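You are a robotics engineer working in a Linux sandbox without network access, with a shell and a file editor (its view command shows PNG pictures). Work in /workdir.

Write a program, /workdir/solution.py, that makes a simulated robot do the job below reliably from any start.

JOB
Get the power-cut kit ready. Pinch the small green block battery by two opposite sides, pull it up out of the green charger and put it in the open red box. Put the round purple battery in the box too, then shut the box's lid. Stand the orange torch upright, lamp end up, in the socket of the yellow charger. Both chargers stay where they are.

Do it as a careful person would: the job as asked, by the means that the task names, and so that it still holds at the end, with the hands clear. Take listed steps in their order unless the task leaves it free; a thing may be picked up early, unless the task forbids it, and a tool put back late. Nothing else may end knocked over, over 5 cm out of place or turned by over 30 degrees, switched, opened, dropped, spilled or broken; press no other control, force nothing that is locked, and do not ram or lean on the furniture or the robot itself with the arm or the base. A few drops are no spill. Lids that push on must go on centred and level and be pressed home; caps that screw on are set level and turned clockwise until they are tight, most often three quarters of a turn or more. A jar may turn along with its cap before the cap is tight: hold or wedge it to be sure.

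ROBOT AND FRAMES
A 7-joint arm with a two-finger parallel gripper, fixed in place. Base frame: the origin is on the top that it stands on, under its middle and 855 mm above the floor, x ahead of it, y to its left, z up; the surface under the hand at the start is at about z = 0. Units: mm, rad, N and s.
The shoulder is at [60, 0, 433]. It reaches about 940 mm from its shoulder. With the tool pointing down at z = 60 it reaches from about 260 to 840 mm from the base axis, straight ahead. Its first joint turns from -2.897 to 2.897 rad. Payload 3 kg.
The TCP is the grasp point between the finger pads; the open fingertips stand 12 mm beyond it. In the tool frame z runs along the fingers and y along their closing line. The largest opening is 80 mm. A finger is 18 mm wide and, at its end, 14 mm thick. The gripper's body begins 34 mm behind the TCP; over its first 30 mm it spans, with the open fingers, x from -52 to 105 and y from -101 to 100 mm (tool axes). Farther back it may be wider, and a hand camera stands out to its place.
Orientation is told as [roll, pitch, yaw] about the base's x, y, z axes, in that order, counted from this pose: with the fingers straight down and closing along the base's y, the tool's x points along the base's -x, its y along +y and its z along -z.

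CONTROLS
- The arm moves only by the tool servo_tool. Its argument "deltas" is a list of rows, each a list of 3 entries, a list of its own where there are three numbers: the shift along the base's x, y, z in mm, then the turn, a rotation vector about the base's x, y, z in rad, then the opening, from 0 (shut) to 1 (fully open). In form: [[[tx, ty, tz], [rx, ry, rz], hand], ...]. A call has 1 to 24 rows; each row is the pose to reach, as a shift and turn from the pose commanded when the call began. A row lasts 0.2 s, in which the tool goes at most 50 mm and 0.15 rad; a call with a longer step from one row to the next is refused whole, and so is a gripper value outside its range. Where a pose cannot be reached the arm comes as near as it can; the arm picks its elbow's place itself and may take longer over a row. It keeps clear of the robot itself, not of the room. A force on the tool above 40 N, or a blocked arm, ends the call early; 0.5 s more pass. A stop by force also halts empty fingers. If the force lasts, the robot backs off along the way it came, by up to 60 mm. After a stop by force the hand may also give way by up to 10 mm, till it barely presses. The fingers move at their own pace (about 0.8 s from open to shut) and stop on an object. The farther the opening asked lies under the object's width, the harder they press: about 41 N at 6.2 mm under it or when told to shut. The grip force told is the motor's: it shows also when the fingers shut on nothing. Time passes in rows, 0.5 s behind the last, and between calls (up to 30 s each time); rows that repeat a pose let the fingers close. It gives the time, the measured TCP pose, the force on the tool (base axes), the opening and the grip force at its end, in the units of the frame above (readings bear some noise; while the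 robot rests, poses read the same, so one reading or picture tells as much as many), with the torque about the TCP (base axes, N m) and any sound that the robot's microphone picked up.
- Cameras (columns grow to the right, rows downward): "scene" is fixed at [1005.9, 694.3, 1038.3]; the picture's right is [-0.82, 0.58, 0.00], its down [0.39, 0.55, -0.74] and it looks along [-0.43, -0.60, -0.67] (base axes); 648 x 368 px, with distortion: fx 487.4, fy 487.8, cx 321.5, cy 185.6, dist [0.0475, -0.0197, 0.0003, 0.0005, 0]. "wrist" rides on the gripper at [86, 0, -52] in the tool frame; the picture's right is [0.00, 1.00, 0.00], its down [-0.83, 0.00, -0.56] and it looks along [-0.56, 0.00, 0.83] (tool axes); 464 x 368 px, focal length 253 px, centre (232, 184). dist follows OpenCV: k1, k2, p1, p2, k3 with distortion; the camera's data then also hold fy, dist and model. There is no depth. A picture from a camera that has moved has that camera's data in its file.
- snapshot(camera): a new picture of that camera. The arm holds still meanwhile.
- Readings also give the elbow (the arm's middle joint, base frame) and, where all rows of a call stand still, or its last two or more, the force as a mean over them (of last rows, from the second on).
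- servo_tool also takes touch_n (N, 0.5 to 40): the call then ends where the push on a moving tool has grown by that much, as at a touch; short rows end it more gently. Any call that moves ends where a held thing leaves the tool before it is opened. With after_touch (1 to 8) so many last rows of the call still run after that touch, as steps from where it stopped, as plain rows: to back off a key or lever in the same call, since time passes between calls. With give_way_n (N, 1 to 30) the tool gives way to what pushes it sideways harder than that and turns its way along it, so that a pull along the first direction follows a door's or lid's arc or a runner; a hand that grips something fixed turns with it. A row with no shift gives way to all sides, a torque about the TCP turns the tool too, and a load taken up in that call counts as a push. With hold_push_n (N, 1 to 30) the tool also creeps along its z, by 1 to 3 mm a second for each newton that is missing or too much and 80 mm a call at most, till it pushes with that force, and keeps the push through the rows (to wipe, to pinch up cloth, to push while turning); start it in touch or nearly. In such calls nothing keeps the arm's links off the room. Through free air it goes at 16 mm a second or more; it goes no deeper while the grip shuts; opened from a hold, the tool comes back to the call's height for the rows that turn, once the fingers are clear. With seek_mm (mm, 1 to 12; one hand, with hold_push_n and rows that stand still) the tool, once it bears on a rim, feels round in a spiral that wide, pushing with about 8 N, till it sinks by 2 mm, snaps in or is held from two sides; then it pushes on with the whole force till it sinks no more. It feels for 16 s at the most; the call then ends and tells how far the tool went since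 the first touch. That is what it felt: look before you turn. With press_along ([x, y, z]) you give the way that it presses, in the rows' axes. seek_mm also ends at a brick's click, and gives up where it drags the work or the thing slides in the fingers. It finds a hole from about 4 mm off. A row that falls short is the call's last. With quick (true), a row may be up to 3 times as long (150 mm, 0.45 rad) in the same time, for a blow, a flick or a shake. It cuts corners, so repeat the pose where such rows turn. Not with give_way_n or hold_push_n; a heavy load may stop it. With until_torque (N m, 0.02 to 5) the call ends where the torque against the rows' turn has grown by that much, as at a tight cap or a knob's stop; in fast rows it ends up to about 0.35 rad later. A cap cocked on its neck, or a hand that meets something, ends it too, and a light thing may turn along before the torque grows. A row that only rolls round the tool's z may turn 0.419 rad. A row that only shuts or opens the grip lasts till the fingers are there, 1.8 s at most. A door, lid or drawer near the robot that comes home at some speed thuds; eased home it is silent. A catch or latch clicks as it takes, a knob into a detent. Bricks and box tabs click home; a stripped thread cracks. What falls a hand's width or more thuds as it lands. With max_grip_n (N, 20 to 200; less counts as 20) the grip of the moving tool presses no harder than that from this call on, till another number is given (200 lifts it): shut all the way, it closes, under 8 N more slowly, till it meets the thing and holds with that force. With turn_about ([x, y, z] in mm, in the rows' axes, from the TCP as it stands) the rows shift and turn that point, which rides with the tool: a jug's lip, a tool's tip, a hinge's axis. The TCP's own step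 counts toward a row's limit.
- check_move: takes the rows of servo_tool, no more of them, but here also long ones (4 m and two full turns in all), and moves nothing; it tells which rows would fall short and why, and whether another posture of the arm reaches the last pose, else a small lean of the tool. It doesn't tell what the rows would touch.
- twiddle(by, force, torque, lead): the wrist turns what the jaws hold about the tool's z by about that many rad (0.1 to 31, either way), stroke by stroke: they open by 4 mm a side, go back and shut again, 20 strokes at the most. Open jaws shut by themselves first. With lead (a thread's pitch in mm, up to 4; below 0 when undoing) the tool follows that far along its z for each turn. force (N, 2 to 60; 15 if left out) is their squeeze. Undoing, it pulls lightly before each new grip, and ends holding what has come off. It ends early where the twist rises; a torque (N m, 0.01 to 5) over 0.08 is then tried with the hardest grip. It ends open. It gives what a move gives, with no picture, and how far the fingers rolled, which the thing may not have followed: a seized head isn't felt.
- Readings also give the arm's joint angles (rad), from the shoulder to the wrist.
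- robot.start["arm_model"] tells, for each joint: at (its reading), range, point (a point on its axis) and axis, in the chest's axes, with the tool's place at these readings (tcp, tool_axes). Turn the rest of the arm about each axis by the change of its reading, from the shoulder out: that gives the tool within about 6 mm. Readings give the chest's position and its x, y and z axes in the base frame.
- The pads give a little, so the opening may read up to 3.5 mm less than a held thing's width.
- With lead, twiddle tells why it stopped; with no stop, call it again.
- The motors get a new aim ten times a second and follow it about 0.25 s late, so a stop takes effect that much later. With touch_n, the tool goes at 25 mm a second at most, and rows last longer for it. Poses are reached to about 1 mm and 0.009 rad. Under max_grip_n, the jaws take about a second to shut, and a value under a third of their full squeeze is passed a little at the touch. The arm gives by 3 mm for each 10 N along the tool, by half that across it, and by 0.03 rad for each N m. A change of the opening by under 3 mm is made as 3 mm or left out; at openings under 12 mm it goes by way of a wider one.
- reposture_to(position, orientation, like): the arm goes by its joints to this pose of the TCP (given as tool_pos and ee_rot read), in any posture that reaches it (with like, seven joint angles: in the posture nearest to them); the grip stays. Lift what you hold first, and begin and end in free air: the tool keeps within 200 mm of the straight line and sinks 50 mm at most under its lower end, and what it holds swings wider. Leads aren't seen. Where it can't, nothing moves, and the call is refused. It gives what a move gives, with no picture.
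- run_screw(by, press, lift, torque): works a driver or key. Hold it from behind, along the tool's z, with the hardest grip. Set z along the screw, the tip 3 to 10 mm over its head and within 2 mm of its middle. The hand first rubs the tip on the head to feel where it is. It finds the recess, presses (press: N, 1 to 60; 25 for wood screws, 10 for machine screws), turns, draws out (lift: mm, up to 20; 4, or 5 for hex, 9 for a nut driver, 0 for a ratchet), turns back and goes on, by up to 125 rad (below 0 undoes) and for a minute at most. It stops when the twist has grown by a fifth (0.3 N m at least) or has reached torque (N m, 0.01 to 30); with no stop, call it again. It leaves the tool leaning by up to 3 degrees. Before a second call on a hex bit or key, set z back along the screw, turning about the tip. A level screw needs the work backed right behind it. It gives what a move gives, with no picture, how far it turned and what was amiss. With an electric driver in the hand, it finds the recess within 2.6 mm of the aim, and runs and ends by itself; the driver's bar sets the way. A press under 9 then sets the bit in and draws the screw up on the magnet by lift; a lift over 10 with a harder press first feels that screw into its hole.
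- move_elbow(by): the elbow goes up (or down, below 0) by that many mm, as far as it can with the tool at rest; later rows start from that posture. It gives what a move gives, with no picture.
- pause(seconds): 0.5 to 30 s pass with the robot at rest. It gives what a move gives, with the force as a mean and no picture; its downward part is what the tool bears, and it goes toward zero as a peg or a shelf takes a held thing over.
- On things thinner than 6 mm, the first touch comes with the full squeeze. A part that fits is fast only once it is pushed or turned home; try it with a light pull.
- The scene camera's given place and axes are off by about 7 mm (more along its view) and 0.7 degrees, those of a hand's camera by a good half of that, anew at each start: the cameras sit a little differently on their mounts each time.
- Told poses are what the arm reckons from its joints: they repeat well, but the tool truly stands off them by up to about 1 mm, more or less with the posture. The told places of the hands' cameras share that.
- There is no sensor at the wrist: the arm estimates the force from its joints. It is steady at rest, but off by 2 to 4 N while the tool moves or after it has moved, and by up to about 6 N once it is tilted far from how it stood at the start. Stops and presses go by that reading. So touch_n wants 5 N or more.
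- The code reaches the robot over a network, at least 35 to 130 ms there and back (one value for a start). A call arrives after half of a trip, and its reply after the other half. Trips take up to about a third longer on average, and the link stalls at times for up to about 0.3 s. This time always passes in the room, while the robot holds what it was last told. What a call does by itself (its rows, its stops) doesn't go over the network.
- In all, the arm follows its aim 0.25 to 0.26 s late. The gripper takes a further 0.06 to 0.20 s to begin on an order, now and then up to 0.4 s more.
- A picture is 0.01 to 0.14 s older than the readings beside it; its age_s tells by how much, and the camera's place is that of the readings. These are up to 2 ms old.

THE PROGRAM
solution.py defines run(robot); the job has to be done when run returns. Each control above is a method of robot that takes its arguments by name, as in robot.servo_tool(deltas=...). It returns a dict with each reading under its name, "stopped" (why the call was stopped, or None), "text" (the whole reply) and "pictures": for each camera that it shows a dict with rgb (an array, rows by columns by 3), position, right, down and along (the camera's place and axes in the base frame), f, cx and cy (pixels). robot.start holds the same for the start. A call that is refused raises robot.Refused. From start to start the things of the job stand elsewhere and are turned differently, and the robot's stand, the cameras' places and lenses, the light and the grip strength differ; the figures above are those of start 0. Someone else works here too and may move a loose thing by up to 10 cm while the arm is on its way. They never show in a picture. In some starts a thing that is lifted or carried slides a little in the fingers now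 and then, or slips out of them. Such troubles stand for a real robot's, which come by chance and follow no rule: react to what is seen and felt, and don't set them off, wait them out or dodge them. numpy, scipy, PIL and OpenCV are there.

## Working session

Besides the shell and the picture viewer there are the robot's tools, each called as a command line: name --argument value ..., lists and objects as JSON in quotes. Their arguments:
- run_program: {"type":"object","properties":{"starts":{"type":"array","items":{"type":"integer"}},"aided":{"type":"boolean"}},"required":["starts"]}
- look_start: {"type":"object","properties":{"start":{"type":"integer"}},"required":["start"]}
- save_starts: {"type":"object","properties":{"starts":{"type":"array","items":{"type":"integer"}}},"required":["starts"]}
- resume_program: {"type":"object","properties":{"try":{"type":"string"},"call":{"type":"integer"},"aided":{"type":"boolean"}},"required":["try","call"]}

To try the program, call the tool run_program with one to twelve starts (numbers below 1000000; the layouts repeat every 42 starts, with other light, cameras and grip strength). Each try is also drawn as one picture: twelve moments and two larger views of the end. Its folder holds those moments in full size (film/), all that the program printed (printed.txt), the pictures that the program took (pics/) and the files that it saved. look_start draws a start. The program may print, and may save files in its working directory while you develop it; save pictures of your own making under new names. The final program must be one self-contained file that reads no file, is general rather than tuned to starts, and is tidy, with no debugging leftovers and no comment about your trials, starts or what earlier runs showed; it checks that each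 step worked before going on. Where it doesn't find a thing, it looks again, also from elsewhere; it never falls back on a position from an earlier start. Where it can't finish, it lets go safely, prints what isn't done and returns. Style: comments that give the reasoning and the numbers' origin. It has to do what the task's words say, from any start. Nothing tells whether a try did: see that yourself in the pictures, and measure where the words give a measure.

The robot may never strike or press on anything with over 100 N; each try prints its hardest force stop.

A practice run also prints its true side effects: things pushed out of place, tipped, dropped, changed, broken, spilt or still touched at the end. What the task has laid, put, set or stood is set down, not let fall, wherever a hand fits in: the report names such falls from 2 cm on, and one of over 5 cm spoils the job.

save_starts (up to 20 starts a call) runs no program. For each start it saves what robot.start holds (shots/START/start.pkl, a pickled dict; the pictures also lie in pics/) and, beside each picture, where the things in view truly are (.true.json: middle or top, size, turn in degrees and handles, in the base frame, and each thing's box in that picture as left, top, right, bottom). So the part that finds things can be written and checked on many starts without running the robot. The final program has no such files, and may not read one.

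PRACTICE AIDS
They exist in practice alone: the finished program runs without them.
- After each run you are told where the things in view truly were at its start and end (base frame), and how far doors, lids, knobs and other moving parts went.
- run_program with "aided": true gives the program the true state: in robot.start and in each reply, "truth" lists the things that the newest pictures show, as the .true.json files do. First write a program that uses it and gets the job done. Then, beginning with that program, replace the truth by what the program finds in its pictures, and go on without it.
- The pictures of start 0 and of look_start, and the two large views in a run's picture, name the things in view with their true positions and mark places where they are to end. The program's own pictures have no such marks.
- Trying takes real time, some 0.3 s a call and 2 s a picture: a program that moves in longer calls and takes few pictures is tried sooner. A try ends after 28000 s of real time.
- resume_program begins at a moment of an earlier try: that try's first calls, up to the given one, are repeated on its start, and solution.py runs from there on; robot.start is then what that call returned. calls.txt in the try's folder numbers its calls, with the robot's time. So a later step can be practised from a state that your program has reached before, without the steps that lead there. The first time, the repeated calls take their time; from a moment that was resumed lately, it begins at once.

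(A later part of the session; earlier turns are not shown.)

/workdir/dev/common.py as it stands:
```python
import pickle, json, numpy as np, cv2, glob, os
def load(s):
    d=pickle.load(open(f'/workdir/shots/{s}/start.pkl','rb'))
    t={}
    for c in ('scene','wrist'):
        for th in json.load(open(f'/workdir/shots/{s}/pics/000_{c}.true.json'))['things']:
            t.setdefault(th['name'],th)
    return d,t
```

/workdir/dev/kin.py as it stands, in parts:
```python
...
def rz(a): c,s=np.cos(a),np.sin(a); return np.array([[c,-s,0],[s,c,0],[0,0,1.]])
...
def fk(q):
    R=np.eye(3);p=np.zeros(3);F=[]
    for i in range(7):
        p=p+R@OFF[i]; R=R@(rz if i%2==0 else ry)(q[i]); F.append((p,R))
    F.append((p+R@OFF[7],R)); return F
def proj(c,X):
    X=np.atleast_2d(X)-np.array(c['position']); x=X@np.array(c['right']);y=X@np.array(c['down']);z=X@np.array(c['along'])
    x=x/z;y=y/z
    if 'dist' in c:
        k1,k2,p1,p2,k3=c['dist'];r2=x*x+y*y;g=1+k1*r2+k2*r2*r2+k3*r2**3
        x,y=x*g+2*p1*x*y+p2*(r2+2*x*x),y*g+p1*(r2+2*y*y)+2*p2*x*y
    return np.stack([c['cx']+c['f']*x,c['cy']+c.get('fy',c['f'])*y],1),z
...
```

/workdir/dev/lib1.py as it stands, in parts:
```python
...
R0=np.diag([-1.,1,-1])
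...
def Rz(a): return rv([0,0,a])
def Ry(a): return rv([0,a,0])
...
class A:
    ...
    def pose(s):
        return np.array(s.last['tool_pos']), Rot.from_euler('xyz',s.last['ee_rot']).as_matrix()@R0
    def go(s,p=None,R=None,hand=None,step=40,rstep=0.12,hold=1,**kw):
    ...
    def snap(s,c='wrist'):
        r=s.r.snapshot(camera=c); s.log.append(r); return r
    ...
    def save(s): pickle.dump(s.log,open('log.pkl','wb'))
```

View /workdir/dev/v.png

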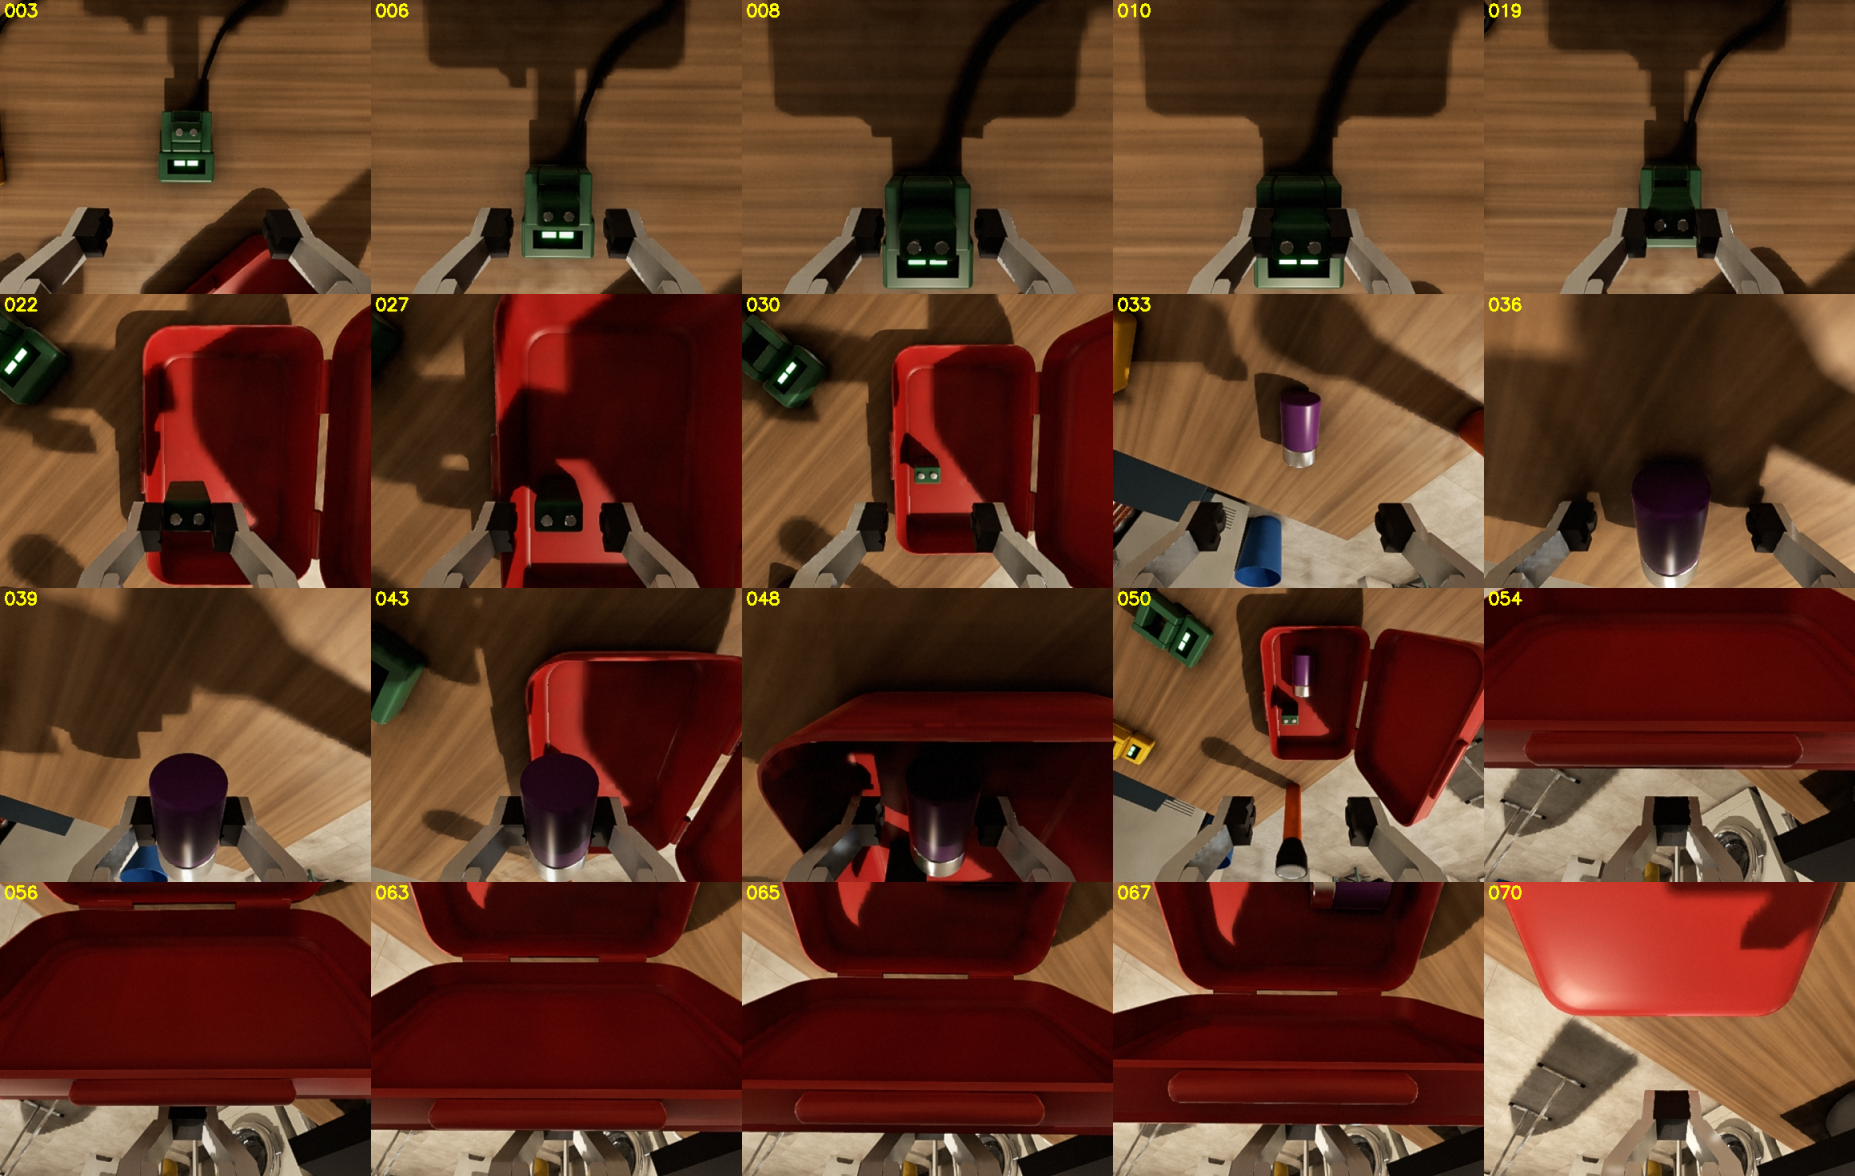

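```bash
cd /workdir
cat dev/lib1.py > solution.py; cat >> solution.py <<'E'
def O(y,p): return Rz(y)@Ry(p)@R0
def tr(a,*names):
    a.snap()
    for t in a.last['truth']:
        if any(n in t['name'] for n in names): print('   T',t['name'],t.get('centre'),t.get('yaw'),t.get('tilt'),t.get('now'))
def run(robot):
    a=A(robot); a.hand=0
    yaw=np.radians(42); c=np.array([501,44,0.]); ex=np.array([np.cos(yaw),np.sin(yaw),0]); ey=np.array([-np.sin(yaw),np.cos(yaw),0])
    Z=np.array([0,0,1.])
    p=c-ey*52
    a.go(p+Z*110); a.snap()
    a.go(p+Z*70,step=3,touch_n=5); tr(a,'lid'); print(a.last['text'])
    for i in range(7):
        a.go(a.pose()[0]-Z*(2+i*0.7),step=2,hold=2); tr(a,'lid'); print(a.last['tool_pos'])
        if a.last['wrist_force'][2]>25: break
    a.go(p+Z*150); tr(a,'lid')
    t=np.array([684,172,0.])
    R=O(0.3,-0.4)
    zt=R[:,2]
    a.go([560,130,260],R,hand=1); tr(a,'orange')
    a.go(t+Z*163-zt*70,R); tr(a,'orange')
    a.go(t+Z*163,R,step=15); tr(a,'orange')
    a.go(hand=0,hold=6); tr(a,'orange')
    a.go(t+Z*178,R,step=10); tr(a,'orange')
    a.go(t+Z*215,R,step=15); tr(a,'orange')
    R=O(-1.1,-0.4)
    a.go([740,0,215],R); tr(a,'orange')
    a.go([790,-170,215],R); tr(a,'orange'); a.snap('scene')
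    a.go([790,-170,201],R,step=8); tr(a,'orange')
    a.go([790,-170,165],R,step=3,touch_n=6); tr(a,'orange'); print(a.last['tool_pos'])
    a.go(hand=1,hold=6); tr(a,'orange')
    a.go(a.pose()[0]-R[:,2]*80,step=20); tr(a,'orange'); a.snap('scene')
    a.save()
E
```

```text
(no output)
```

resume_program --try "runs/005_start1" --call 61 --aided true

```text
start 1: the program ran to its end; ended at 103 s after 42 calls; force stops 0; side effects: none; picture: runs/006_start1/film.png
truly, at the start (base frame, mm): charged spare battery middle [550.0, -170.0, 38.0], turned -180.0 degrees; lunch box middle [490.0, 54.0, 22.0], turned 42.0 degrees; torch battery middle [769.0, 32.0, 16.0], turned -58.0 degrees; second lunch box lid middle [414.0, 136.0, 110.0], turned to 105.0 degrees (shut 0.0, open 105.0); orange torch middle [684.0, 172.0, 86.0], turned 149.0 degrees; torch charger cradle top [790.0, -170.0, 13.0], turned -180.0 degrees; spares cabinet bulbs drawer middle [520.0, -243.0, 375.0], slid to 0.0 (shut 0.0, open 120.0); spares cabinet plugs drawer middle [520.0, -243.0, 443.0], slid to 0.0 (shut 0.0, open 120.0); spares cabinet tape drawer middle [407.0, -243.0, 375.0], slid to 0.0 (shut 0.0, open 120.0); spares cabinet hooks drawer middle [407.0, -243.0, 443.0], slid to 0.0 (shut 0.0, open 120.0); spares cabinet knobs drawer middle [407.0, -243.0, 511.0], slid to -0.0 (shut 0.0, open 120.0); spares cabinet washers drawer middle [294.0, -243.0, 375.0], slid to 0.0 (shut 0.0, open 120.0); spares cabinet found keys drawer middle [294.0, -243.0, 443.0], slid to 0.0 (shut 0.0, open 120.0); spares cabinet pen cells drawer middle [520.0, -243.0, 579.0], slid to 0.0 (shut 0.0, open 120.0); spares cabinet torch cells drawer middle [407.0, -243.0,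 579.0], slid to 0.0 (shut 0.0, open 120.0); spares cabinet valve caps drawer middle [294.0, -243.0, 511.0], slid to 0.0 (shut 0.0, open 120.0)
truly, at the end (base frame, mm): lunch box middle [502.0, 45.0, 22.0], turned 42.0 degrees; second lunch box lid middle [504.0, 43.0, 67.0], turned to -0.0 degrees (shut 0.0, open 105.0); orange torch middle [742.0, -4.0, 86.0], turned 72.0 degrees; torch charger cradle top [790.0, -170.0, 13.0], turned -180.0 degrees; torch charger middle [790.0, -153.0, 17.0], turned -180.0 degrees; torch charger plug middle [710.0, -338.0, 125.0], turned -180.0 degrees; torch charger cord middle [737.0, -285.0, 22.0]; battery charger middle [550.0, -153.0, 17.0], turned -180.0 degrees; battery charger plug middle [470.0, -338.0, 125.0], turned -180.0 degrees; battery charger cord middle [498.0, -282.0, 22.0]; spares cabinet tape drawer middle [407.0, -243.0, 375.0], slid to 0.0 (shut 0.0, open 120.0); spares cabinet pen cells drawer middle [520.0, -243.0, 579.0], slid to 0.0 (shut 0.0, open 120.0)
truly, parts that move: second lunch box lid turns from 0 (shut) to 105 (open) degrees: 105 at the start, -0 to 105 on the way, -0 at the end; spares cabinet bulbs drawer slides from 0 (shut) to 120 (open) mm: 0 at the start, 0 to 0 on the way, 0 at the end; spares cabinet plugs drawer slides from 0 (shut) to 120 (open) mm: 0 at the start, 0 to 0 on the way, 0 at the end; spares cabinet tape drawer slides from 0 (shut) to 120 (open) mm: 0 at the start, 0 to 0 on the way, 0 at the end; spares cabinet hooks drawer slides from 0 (shut) to 120 (open) mm: 0 at the start, 0 to 0 on the way, 0 at the end; spares cabinet knobs drawer slides from 0 (shut) to 120 (open) mm: -0 at the start, -0 to -0 on the way, -0 at the end; spares cabinet washers drawer slides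 from 0 (shut) to 120 (open) mm: 0 at the start, 0 to 0 on the way, 0 at the end; spares cabinet found keys drawer slides from 0 (shut) to 120 (open) mm: 0 at the start, 0 to 0 on the way, 0 at the end
 err [-0.1 -0.2 -0.5] [-0.005  0.006 -0.004] q [0.374, 0.435, -0.077, 2.218, 0.239, 0.099, -0.22] F [-1.1, -0.3, -0.8] w 80.1 0.1 None {}
   T orange torch [684.0, 172.0, 86.0] 149.0 0 None
go [684. 172. 163.] err [ 0.7 -0.1 -0.2] [ 0.008  0.002 -0.003] q [0.304, 0.642, -0.003, 2.075, 0.257, 0.026, -0.248] F [0.5, 0.5, -0.1] w 80.1 0.1 None {}
   T orange torch [684.0, 172.0, 86.0] 149.0 0 None
go [685. 172. 163.] err [-0.5  0.   0. ] [-0.002  0.001  0.008] q [0.3, 0.641, 0.0, 2.077, 0.253, 0.026, -0.255] F [-0.7, 0.1, -0.1] w 51.7 43.0 None {'mean force': [-0.59, 0.2, -0.14]}
   T orange torch [684.0, 172.0, 86.0] 149.0 0 None
go [684. 172. 178.] err [-0.3 -0.4  0.2] [ 0.002 -0.007 -0.005] q [0.325, 0.604, -0.024, 2.096, 0.253, 0.035, -0.237] F [0.4, 1.3, -2.2] w 51.7 42.6 None {}
   T orange torch [685.0, 171.0, 101.0] 148.0 0 None
go [684. 172. 215.] err [0.4 0.1 0.7] [-0.001  0.002  0.005] q [0.38, 0.518, -0.082, 2.11, 0.29, 0.12, -0.267] F [0.3, 0.1, -2.7] w 51.7 43.3 None {}
   T orange torch [685.0, 172.0, 139.0] 149.0 0 None
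go [740.   0. 215.] err [-0.5 -0.1 -0.6] [-0.001  0.004 -0.007] q [0.822, 0.878, -0.846, 1.806, 0.408, 0.599, 1.002] F [1.0, 2.2, -1.8] w 51.7 43.3 None {}
   T orange torch [739.0, -1.0, 138.0] 68.0 0 None
go [ 790. -170.  215.] err [-22.8  81.3  -0.7] [0.005 0.004 0.003] q [0.607, 0.913, -0.789, 1.693, 0.419, 0.592, 0.864] F [0.4, 1.0, -0.7] w 1.5 0.1 stopped in row 3: the held thing left the tool; the commanded pose is now the measured one {'stopped in row 3': 'the held thing left the tool; the commanded pose is now the measured one'}
   T orange torch [739.0, -2.0, 87.0] 72.0 2 None
go [ 790. -170.  201.] err [ 0.1 -0.1 -0.5] [0.002 0.005 0.   ] q [0.401, 0.998, -0.728, 1.529, 0.431, 0.602, 0.768] F [1.3, 1.7, 0.3] w 0.0 29.2 None {}
   T orange torch [742.0, -4.0, 86.0] 72.0 0 None
go [ 790. -170.  165.] err [-0.4  0.2  0.9] [-0.002 -0.008 -0.   ] q [0.379, 1.056, -0.695, 1.517, 0.45, 0.541, 0.777] F [0.4, 1.3, 1.2] w 0.0 29.3 None {}
   T orange torch [742.0, -4.0, 86.0] 72.0 0 None
[789.6, -169.8, 165.9]
go [ 790. -170.  166.] err [0.1 0.1 0. ] [0. 0. 0.] q [0.379, 1.056, -0.695, 1.517, 0.45, 0.541, 0.777] F [0.4, 1.3, 1.2] w 79.6 0.1 None {'mean force': [0.45, 1.31, 1.16]}
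   T orange torch [742.0, -4.0, 86.0] 72.0 0 None
go [ 776. -142.  240.] err [-0.6 -0.1 -0.1] [0.    0.    0.002] q [0.508, 0.885, -0.78, 1.653, 0.393, 0.6, 0.803] F [1.7, 0.6, 0.1] w 79.6 0.0 None {}
   T orange torch [742.0, -4.0, 86.0] 72.0 0 None
```

```bash
cd /workdir/runs/006_start1; sed 's/ err \[[^]]*\] \[[^]]*\]//; s/ q \[[^]]*\]//' printed.txt | cut -c1-200 | head -48; python3 -c "
import cv2,numpy as np,glob
fs=sorted(glob.glob('pics/*_wrist.png'))
print(len(fs))
ims=[]
for f in fs[-15:-3]:
    im=cv2.imread(f); cv2.putText(im,f[5:8],(5,20),0,0.7,(0,255,255),2); ims.append(im)
cv2.imwrite('/workdir/dev/v.png',np.vstack([np.hstack(ims[i:i+4]) for i in range(0,12,4)]))
"
```

```text
go [536.   5. 110.] F [0.5, 2.1, 0.4] w 0.0 33.6 None {}
go [536.   5.  70.] F [1.0, 2.8, 2.3] w 0.0 32.8 stopped in row 9: the force on the tool changed by as much as was asked; the commanded pose now lies on the row's line, as far along as the tool got {'
   T second lunch box lid [503.0, 43.0, 70.0] None None 2.2
clock: 65.1
tool_pos: [536.8, 5.3, 92.3]
ee_rot: [-0.003, -0.002, 2.3]
wrist_force: [1.0, 2.8, 2.3]
torque: [-0.32, 0.01, 0.06]
gripper_width: 0.0
grip_force: 32.8
joint angles: [-0.129, 0.55, 0.096, 2.4, -0.237, 0.199, -2.114]
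elbow: [294.1, -22.0, 659.3]
joints allow a turn about the tool's z of: [5.236, -2.094]
chest position: [-0.0, -0.2, 432.7]
chest axes: [[1.0, 0.0, 0.0], [0.0, 1.0, 0.0], [0.0, 0.0, 1.0]]
stopped in row 9: the force on the tool changed by as much as was asked; the commanded pose now lies on the row's line, as far along as the tool got
go [537.   5.  90.] F [1.7, 2.9, 4.7] w 0.0 33.4 None {'mean force': [1.95, 2.13, 4.5]}
   T second lunch box lid [502.0, 43.0, 69.0] None None 1.9
[536.4, 5.2, 91.4]
go [536.   5.  89.] F [-0.4, 1.2, 0.1] w 0.0 33.2 None {'mean force': [-0.46, 1.33, 0.6], 'heard': 'click'}
   T second lunch box lid [503.0, 43.0, 67.0] None None -0.0
[535.6, 5.4, 87.2]
go [536.   5.  84.] F [-3.1, 1.1, 7.5] w 0.0 33.4 None {'mean force': [-3.07, 1.11, 7.41]}
   T second lunch box lid [503.0, 43.0, 67.0] None None -0.0
[535.9, 5.4, 87.1]
go [536.   5.  83.] F [-4.0, 0.9, 17.1] w 0.0 33.5 None {'mean force': [-4.44, 1.0, 17.33]}
   T second lunch box lid [505.0, 43.0, 67.0] None None -0.0
[536.9, 5.3, 86.9]
go [537.   5.  82.] F [-9.0, 0.9, 30.5] w 0.0 33.3 None {'mean force': [-9.35, 0.83, 30.59]}
   T second lunch box lid [505.0, 43.0, 67.0] None None -0.0
[537.2, 5.3, 86.8]
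go [536.   5. 150.] F [0.1, 2.0, 0.0] w 0.0 33.3 None {}
   T second lunch box lid [504.0, 43.0, 67.0] None None -0.0
   T spares cabinet glides drawer [520.0, -243.0, 511.0] None None 0.0
go [560. 130. 260.] F [0.2, -0.2, -0.8] w 80.1 0.0 None {}
   T orange torch [684.0, 172.0, 86.0] 149.0 0 None
go [658. 164. 227.] F [-1.1, -0.3, -0.8] w 80.1 0.1 None {}
   T orange torch [684.0, 172.0, 86.0] 149.0 0 None
go [684. 172. 163.] F [0.5, 0.5, -0.1] w 80.1 0.1 None {}
   T orange torch [684.0, 172.0, 86.0] 149.0 0 None
go [685. 172. 163.] F [-0.7, 0.1, -0.1] w 51.7 43.0 None {'mean force': [-0.59, 0.2, -0.14]}
   T orange torch [684.0, 172.0, 86.0] 149.0 0 None
go [684. 172. 178.] F [0.4, 1.3, -2.2] w 51.7 42.6 None {}
   T orange torch [685.0, 171.0, 101.0] 148.0 0 None
go [684. 172. 215.] F [0.3, 0.1, -2.7] w 51.7 43.3 None {}
   T orange torch [685.0, 172.0, 139.0] 149.0 0 None
go [740.   0. 215.] F [1.0, 2.2, -1.8] w 51.7 43.3 None {}
   T orange torch [739.0, -1.0, 138.0] 68.0 0 None
20
```

View /workdir/dev/v.png

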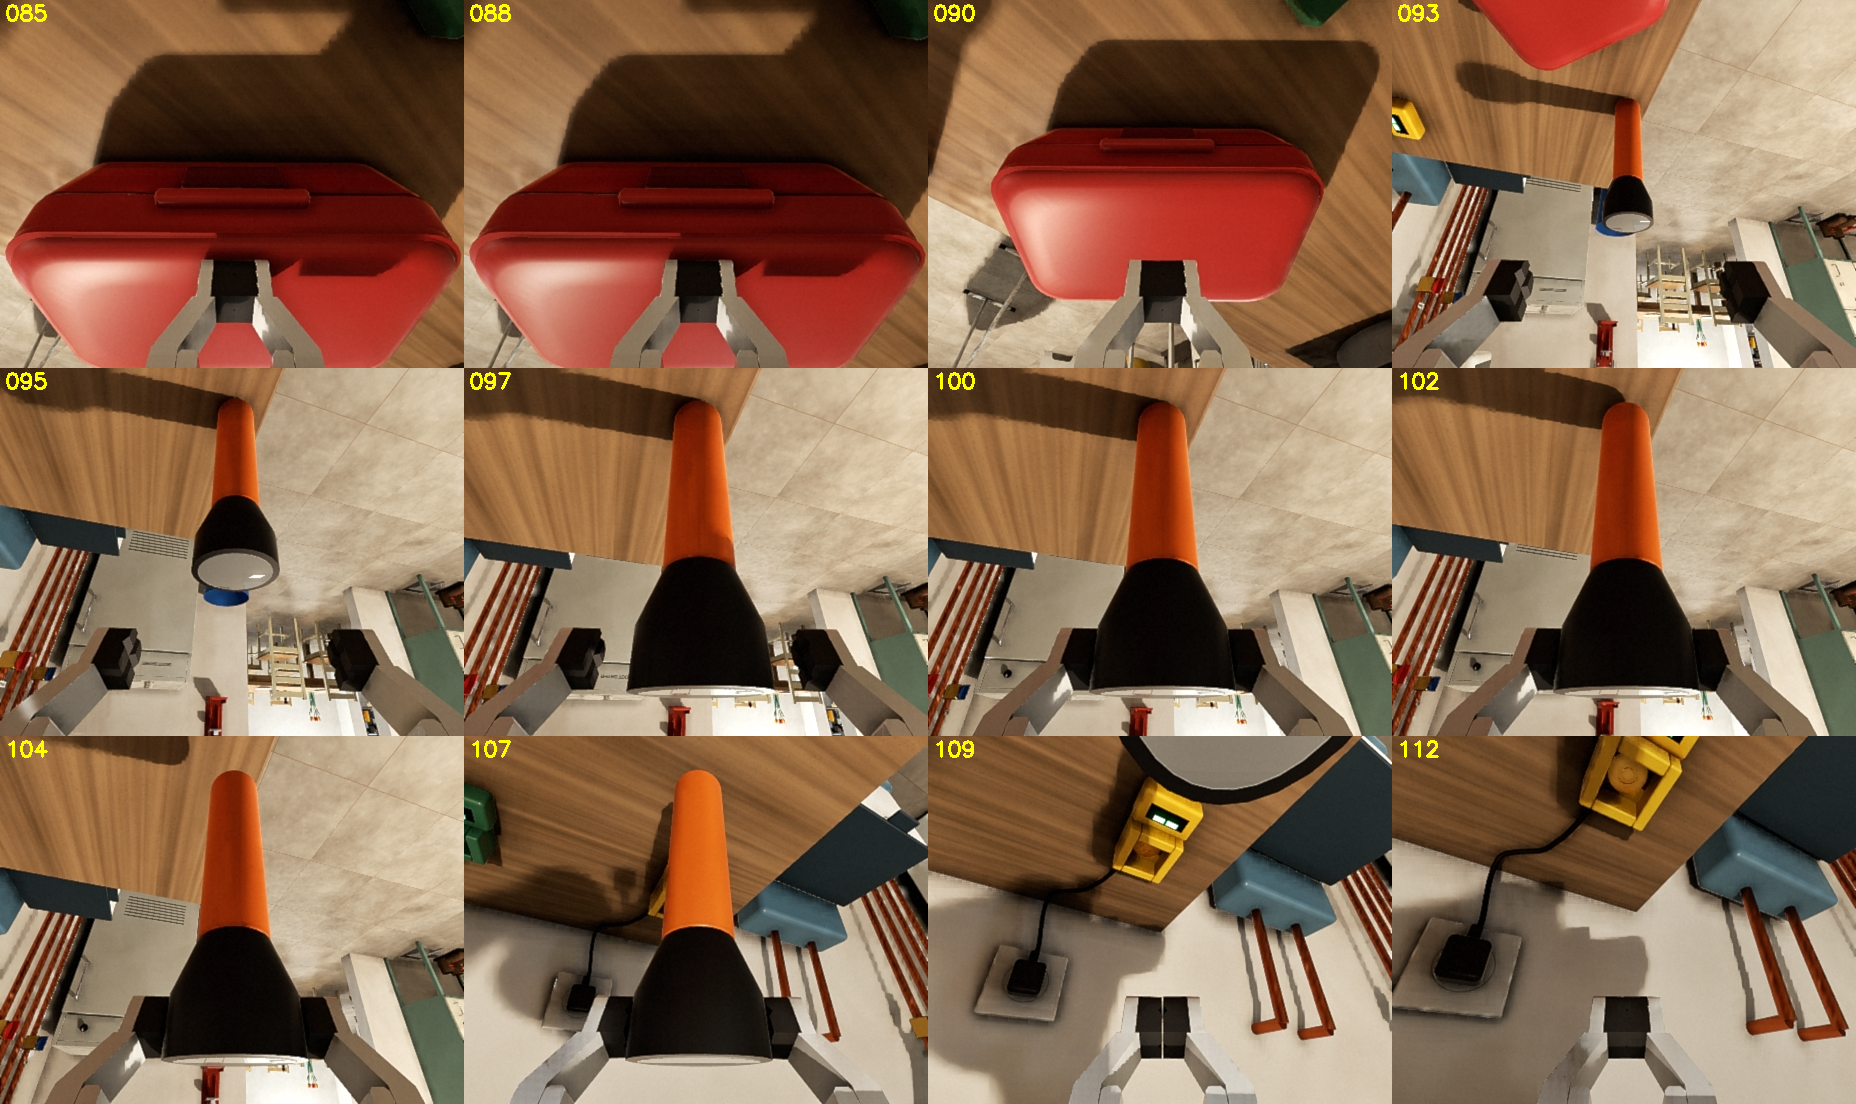

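```bash
cd /workdir
cat > dev/fitns.py <<'E'
from kin import *
import sys
from scipy.optimize import least_squares
R0=np.diag([-1.,1,-1])
def pose(r): return np.array(r['tool_pos']),Rot.from_euler('xyz',r['ee_rot']).as_matrix()@R0
segs=[]
for run in ('004_start1','005_start1','006_start1'):
    L=[r for r in pickle.load(open(f'/workdir/runs/{run}/log.pkl','rb')) if 'joint angles' in r]
    for a,b in zip(L,L[1:]):
        if np.abs(np.array(a['joint angles'])-b['joint angles']).max()>0.05 and not b['stopped']: segs.append((a,b))
def jac(q):
    F=fk(q);p=F[7][0];J=np.zeros((6,7))
    for i in range(7):
        ax=F[i][1][:,2 if i%2==0 else 1];J[:3,i]=np.cross(ax,p-F[i][0])/300;J[3:,i]=ax
    return F[7],J
def sim(a,b,W,k,qr):
    q=np.array(a['joint angles']);p0,Ra=pose(a);p1,Rb=pose(b);w=Rot.from_matrix(Rb@Ra.T).as_rotvec()
    n=int(max(1,np.ceil(np.linalg.norm(p1-p0)/40),np.ceil(np.linalg.norm(w)/.12)))*2
    for i in range(n+2):
        t=min(1,(i+1)/n)
        for it in range(1):
            (p,R),J=jac(q)
            e=np.r_[(p0+(p1-p0)*t-p)/300,Rot.from_matrix(Rot.from_rotvec(w*t).as_matrix()@Ra@R.T).as_rotvec()]
            Jw=J*W; P=W[:,None]*Jw.T@np.linalg.inv(Jw@Jw.T+1e-6*np.eye(6))
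            g=k*(qr-q)
            q=q+P@e+g-P@(J@g)
    return q
def nerr(a,b,q):
    qb=np.array(b['joint angles']);n=np.linalg.svd(jac(qb)[1])[2][-1]; n*=np.sign(n[2]); return (q-qb)@n
if __name__=='__main__':
    qr=np.array([0,-.3,0,2.5,0,.9,0])
    e=np.array([nerr(a,b,sim(a,b,np.ones(7),0*np.ones(7),qr)) for a,b in segs]);print(len(segs),np.round(e,2),e.std())
    def f(x): return np.array([nerr(a,b,sim(a,b,np.r_[1,np.exp(x[:6])],x[6:13],qr)) for a,b in segs])
    r=least_squares(f,np.zeros(13),max_nfev=15);print(np.round(r.x,3),np.round(r.fun,2),r.fun.std())
E
cd dev; python3 fitns.py
```

```text
43 [-0.    0.   -0.   -0.   -0.    0.   -0.   -0.    0.   -0.01  0.    0.
  0.03  0.01  0.01 -0.   -0.   -0.   -0.   -0.    0.    0.   -0.    0.
 -0.   -0.    0.   -0.01  0.    0.01  0.03  0.01 -0.   -0.   -0.02 -0.04
 -0.01 -0.01  0.07 -0.02 -0.02 -0.01 -0.01] 0.01580618980824313
[ 0.011 -0.009 -0.033 -0.011  0.013 -0.002  0.001  0.006  0.002 -0.029
  0.006  0.019  0.002] [ 0.    0.   -0.   -0.   -0.    0.01 -0.   -0.    0.   -0.   -0.    0.
  0.   -0.   -0.   -0.    0.    0.    0.   -0.   -0.   -0.   -0.    0.
 -0.    0.    0.   -0.01  0.    0.01  0.    0.01  0.    0.   -0.01 -0.
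 -0.   -0.    0.08  0.   -0.    0.   -0.  ] 0.011994800180907013
```

```bash
cd /workdir
cat > dev/col.py <<'E'
from common import *
from kin import proj,rz
rng=np.random.default_rng(0)
S={k:[] for k in('red','orange','yellow','purple','green','wood')}
for s in range(46):
    d,t=load(s); c=d['pictures']['wrist']; im=cv2.GaussianBlur(c['rgb'].astype(np.float32),(0,0),0.7)
    def hullmask(P):
        uv,z=proj(c,P); m=np.zeros(im.shape[:2],np.uint8)
        if (z>20).all(): cv2.fillConvexPoly(m,cv2.convexHull(uv.astype(np.int32)),1)
        return m
    def boxp(cn,sz,yaw): return np.array(cn)+(np.array([[i,j,k] for i in(-.5,.5) for j in(-.5,.5) for k in(-.5,.5)])*sz)@rz(np.radians(yaw)).T
    g=t['charged spare battery'];y=t['torch charger cradle'];T=t['orange torch'];D=t['torch battery'];B=t['lunch box'];L=t['second lunch box lid']
    M={'green':hullmask(boxp(g['centre'][:2]+[20],[36,30,20],g['yaw'])),'yellow':hullmask(boxp(y['top'][:2]+[20],[46,46,20],y['yaw'])),
       'orange':hullmask(boxp(T['centre'][:2]+[50],[12,12,60],0)),'purple':hullmask(boxp(D['centre'],[14,14,14],D['yaw'])),'red':hullmask(boxp(B['centre'],[190,118,30],B['yaw']))}
    occ=hullmask(boxp(T['centre'][:2]+[150],[60,60,60],0))|hullmask(boxp(L['centre'],[230,90,170],B['yaw']))
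    occ[255:]=1
    al=hullmask(boxp(B['centre'],[240,170,60],B['yaw']))|hullmask(boxp(T['centre'],[60,60,180],0))|hullmask(boxp(D['centre'],[80,80,50],0))|hullmask(boxp(g['centre'],[90,140,80],g['yaw']))|hullmask(boxp(y['top'],[90,150,80],g['yaw']))
    M['wood']=hullmask(boxp((np.array(g['centre'])*.5+np.array(y['top'])*.5)*[1,1,0]+rz(np.radians(g['yaw']))@[0,-130,0],[400,380,1],g['yaw']))&(1-al)
    for k,m in M.items():
        px=im[(m>0)&(occ==0)]
        if len(px): S[k].append(px[rng.integers(len(px),size=300 if k!='wood' else 900)])
col={'red':(0,0,255),'orange':(0,140,255),'yellow':(0,220,220),'purple':(200,0,200),'green':(0,180,0),'wood':(90,90,90)}
A=np.full((700,1500,3),255,np.uint8)
for k in('wood','red','orange','yellow','purple','green'):
    px=np.vstack(S[k]); h=cv2.cvtColor(px[None]/255,cv2.COLOR_RGB2HSV)[0]
    hh=(h[:,0]+90)%360-90
    print(k,'h',np.percentile(hh,[2,10,50,90,98]).round(),'s',np.percentile(h[:,1],[2,10,50,90,98]).round(2),'v',np.percentile(h[:,2],[2,10,50,90,98]).round(2))
    for a,b,v in zip(hh,h[:,1],h[:,2]):
        if -20<a<60: 
            A[int(690-b*680),int((a+20)*9)]=col[k]
            A[int(690-v*680),int(750+(a+20)*9)]=col[k]
for a in range(-20,61,10):
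    for o in(0,750): cv2.putText(A,str(a),(o+(a+20)*9,699),0,.5,(0,0,0)); 
for b in range(1,11): cv2.putText(A,str(b/10),(0,690-b*68+4),0,.5,(0,0,0))
cv2.imwrite('v.png',A)
E
cd dev; python3 col.py
```

```text
wood h [26. 27. 28. 30. 30.] s [0.54 0.56 0.61 0.68 0.78] v [0.2  0.38 0.54 0.64 0.69]
red h [-0.  1.  4.  5. 17.] s [0.62 0.8  0.89 0.97 0.99] v [0.09 0.15 0.49 0.74 0.78]
orange h [10. 14. 17. 22. 25.] s [0.86 0.9  0.95 0.99 0.99] v [0.33 0.41 0.64 0.87 0.96]
yellow h [18. 26. 37. 45. 47.] s [0.7  0.8  0.93 0.99 1.  ] v [0.15 0.24 0.54 0.89 0.96]
purple h [-52. -50. -43.  12.  34.] s [0.18 0.27 0.59 0.71 0.81] v [0.08 0.17 0.37 0.62 0.82]
green h [ 36.  76. 119. 126. 129.] s [0.16 0.33 0.51 0.76 0.87] v [0.02 0.05 0.22 0.35 0.59]
```

View /workdir/dev/v.png

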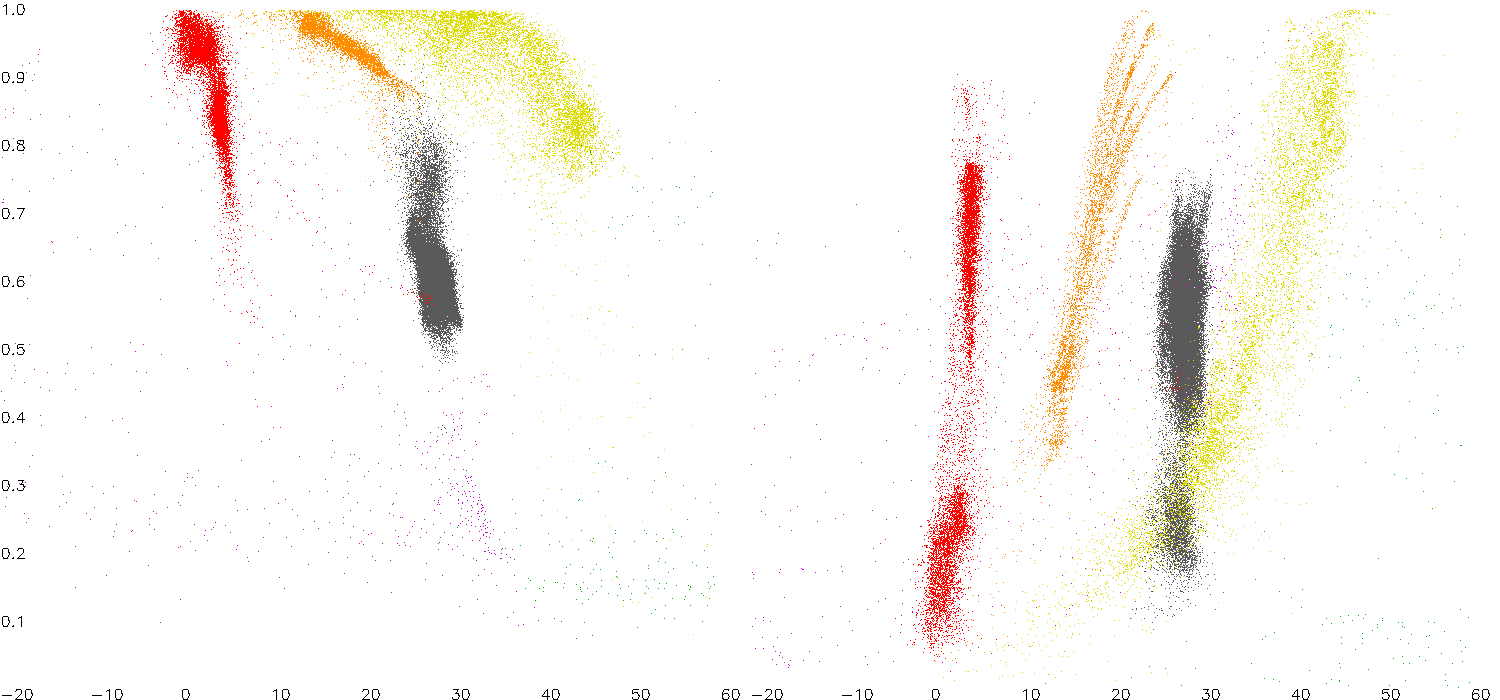

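```bash
mkdir -p /workdir/src; cd /workdir/src; cat > p0_head.py <<'E'
"""Get the power-cut kit ready: both batteries into the box, lid shut, torch into its charger.

Each thing is found by fitting its known shape to its coloured outline in the pictures. Every move
is first traced with a model of the arm against the things and the room, since the arm does not
keep clear of them by itself. Each step looks, acts and checks, and begins anew if the check fails.

Lengths are in mm, angles in rad. A tool pose is (x, y, z, roll, pitch, yaw) as the robot reads it,
with the yaw unwrapped, so that a straight line between two poses respects the last joint's range.
"""
import itertools

import cv2
import numpy as np
from scipy.ndimage import map_coordinates
from scipy.optimize import least_squares
from scipy.spatial.transform import Rotation

PI = np.pi
UP = np.array([0.0, 0.0, 1.0])


def turn(axis, angle):
    """Rotation matrix about axis 0, 1 or 2; an array of angles gives an array of matrices."""
    cos, sin = np.cos(angle), np.sin(angle)
    i, j = (axis + 1) % 3, (axis + 2) % 3
    matrix = np.zeros(np.shape(angle) + (3, 3))
    matrix[..., axis, axis] = 1
    matrix[..., i, i] = matrix[..., j, j] = cos
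    matrix[..., j, i], matrix[..., i, j] = sin, -sin
    return matrix


def heading(angle):
    return np.array([np.cos(angle), np.sin(angle), 0.0])


def wrap(angle):
    return (angle + PI) % (2 * PI) - PI


def placed(points, x, y, yaw, z=0.0):
    return np.asarray(points, float) @ turn(2, yaw).T + [x, y, z]


def local(points, x, y, yaw):
    return (np.asarray(points, float) - [x, y, 0]) @ turn(2, yaw)

E
cat > p2_vision.py <<'E'

# ---------------------------------------------------------------------------------- pictures

def colour_masks(rgb):
    """Masks by hue (degrees), saturation and value. The wood has hue 24..30 and saturation under
    0.8. Orange and yellow both redden in shade, so the line between them goes with the value."""
    hsv = cv2.cvtColor(cv2.GaussianBlur(rgb.astype(np.float32) / 255, (0, 0), 0.7),
                       cv2.COLOR_RGB2HSV)
    hue, sat, val = (hsv[..., 0] + 120) % 360 - 120, hsv[..., 1], hsv[..., 2]
    below_yellow = hue < 14 + 17 * val
    masks = {
        "red": (hue > -12) & (hue < 9.5) & (sat > 0.42) & (val > 0.03),
        "orange": (hue > 8) & below_yellow & (sat > 0.79) & (val > 0.2)
                  & ((hue < 22) | (val > 0.6)),
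        "yellow": ~below_yellow & (hue < 58) & (val > 0.22)
                  & ((sat > 0.9) | ((hue > 35) & (sat > 0.6))),
        "purple": (hue > -85) & (hue < -15) & (sat > 0.28) & (val > 0.04),
        "green": (hue > 70) & (hue < 150) & (sat > 0.25) & (val > 0.035),
    }
    speck = np.ones((3, 3), np.uint8)
    return {name: cv2.morphologyEx(mask.astype(np.uint8), cv2.MORPH_OPEN, speck)
            for name, mask in masks.items()}


class View:
    """A picture and its camera. `mount` is the camera's error on its mount: a shift and a rotation
    vector in the camera's own axes, shared by all pictures of that camera."""

    def __init__(self, picture, mount):
        self.mount = mount
        self.focal = np.array([picture["f"], picture.get("fy", picture["f"])])
        self.centre = np.array([picture["cx"], picture["cy"]])
        self.rgb = np.ascontiguousarray(picture["rgb"])
        if "dist" in picture:
            lens = np.array([[self.focal[0], 0, self.centre[0]],
                             [0, self.focal[1], self.centre[1]], [0, 0, 1]])
            self.rgb = cv2.undistort(self.rgb, lens, np.asarray(picture["dist"], float))
        self.size = np.array(self.rgb.shape[1::-1])
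        self.told_place = np.asarray(picture["position"], float)
        self.told_axes = np.array([picture["right"], picture["down"], picture["along"]], float).T
        self.masks = colour_masks(self.rgb)

    def frame(self):
        return (self.told_place + self.told_axes @ self.mount[:3],
                self.told_axes @ cv2.Rodrigues(self.mount[3:])[0])

    def project(self, points):
        place, axes = self.frame()
        seen = (np.asarray(points, float) - place) @ axes
        return self.centre + self.focal * seen[..., :2] / np.maximum(seen[..., 2:], 10)

    def on_level(self, pixel, z):
        """Where a pixel's ray meets the level z, or None if it does not point down."""
        place, axes = self.frame()
        ray = axes @ np.append((np.asarray(pixel) - self.centre) / self.focal, 1)
        return place + ray * (z - place[2]) / ray[2] if ray[2] < -0.1 else None

    def shows(self, pixels, border=3):
        return ((pixels >= border) & (pixels < self.size - 1 - border)).all(-1)

    def blobs(self, colour, join=3):
        """The patches of a colour, largest first; those within `join` px count as one."""
        mask = self.masks[colour]
        count, labels = cv2.connectedComponents(cv2.dilate(mask, np.ones((join, join), np.uint8)))
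        areas = np.bincount(labels[mask > 0], minlength=count)
        return [((labels == k) & (mask > 0)).astype(np.uint8)
                for k in np.argsort(-areas)[:12] if areas[k] >= 20]

    def outline(self, blob, most=160):
        """Points of a blob's outer edge, each moved along its normal to where the colour is half
        way from inside to outside, which is good to a fraction of a pixel."""
        blob = cv2.morphologyEx(blob, cv2.MORPH_CLOSE, np.ones((3, 3), np.uint8))
        edge = np.vstack(cv2.findContours(blob, cv2.RETR_EXTERNAL, cv2.CHAIN_APPROX_NONE)[0])[:, 0]
        edge = edge[self.shows(edge)]
        edge = edge[::len(edge) // most + 1]
        soft = cv2.GaussianBlur(blob.astype(np.float32), (0, 0), 1.5)
        x, y = edge.T
        out = np.stack([soft[y, x - 1] - soft[y, x + 1], soft[y - 1, x] - soft[y + 1, x]], 1)
        out /= np.linalg.norm(out, axis=1, keepdims=True) + 1e-9
        across = edge[:, None] + out[:, None] * np.linspace(-2, 3, 11)[:, None]
        colours = np.stack([map_coordinates(self.rgb[..., k], [across[..., 1], across[..., 0]],
                                            float, order=1, mode="nearest") for k in range(3)], -1)
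        step = colours[:, :1] - colours[:, -1:]
        inside = ((colours - colours[:, -1:]) * step).sum(-1) / ((step ** 2).sum(-1) + 1)
        return edge + out * (-2.25 + 0.5 * np.clip(inside, 0, 1).sum(1))[:, None]

    def hull(self, points):
        return cv2.convexHull(self.project(points).astype(np.float32))[:, 0].astype(float)

    def distance(self, pixels, parts):
        """Signed distance in px from pixels to the silhouette of convex parts, below 0 inside."""
        nearest = np.full(len(pixels), 1e3)
        for part in parts:
            hull = self.hull(part)
            side = np.roll(hull, -1, 0) - hull
            out = side[:, ::-1] * [1, -1] / (np.linalg.norm(side, axis=1, keepdims=True) + 1e-9)
            nearest = np.minimum(nearest, (pixels @ out.T - (hull * out).sum(1)).max(1))
        return nearest

    def paint(self, parts):
        mask = np.zeros(self.rgb.shape[:2], np.uint8)
        for part in parts:
            corners = np.clip(self.hull(part), -2e4, 2e4)
            cv2.fillConvexPoly(mask, np.round(corners * 8).astype(np.int32), 1, shift=3)
        return mask

E
cd ../dev; cat > t_mask.py <<'E'
from common import *
exec(open('../src/p0_head.py').read()+open('../src/p2_vision.py').read())
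COL={'red':(0,0,255),'orange':(0,140,255),'yellow':(0,255,255),'purple':(255,0,255),'green':(0,255,0)}
def show(v):
    im=(v.rgb[:,:,::-1]*0.5).astype(np.uint8)
    for k,m in v.masks.items(): im[m>0]=COL[k]
    return im
def logs(run): return pickle.load(open(f'/workdir/runs/{run}/log.pkl','rb'))
def pics(run,cam='wrist'): return [r['pictures'][cam] for r in logs(run) if cam in r.get('pictures',{})]
if __name__=='__main__':
    a=pics('004_start1');b=pics('005_start1');c=pics('006_start1')
    P=[a[2],a[3],b[0],b[6],b[12],b[13],c[-11],c[-4]]
    ims=[show(View(p,np.zeros(6))) for p in P]
    sc=[cv2.resize(show(View(load(s)[0]['pictures']['scene'],np.zeros(6))),(618,368)) for s in (2,7,9)]
    top=np.vstack([np.hstack(ims[:4]),np.hstack(ims[4:])])[:,:1854]
    cv2.imwrite('v.png',np.vstack([top,np.hstack(sc)]))
E
python3 t_mask.py
```

```text
(no output)
```

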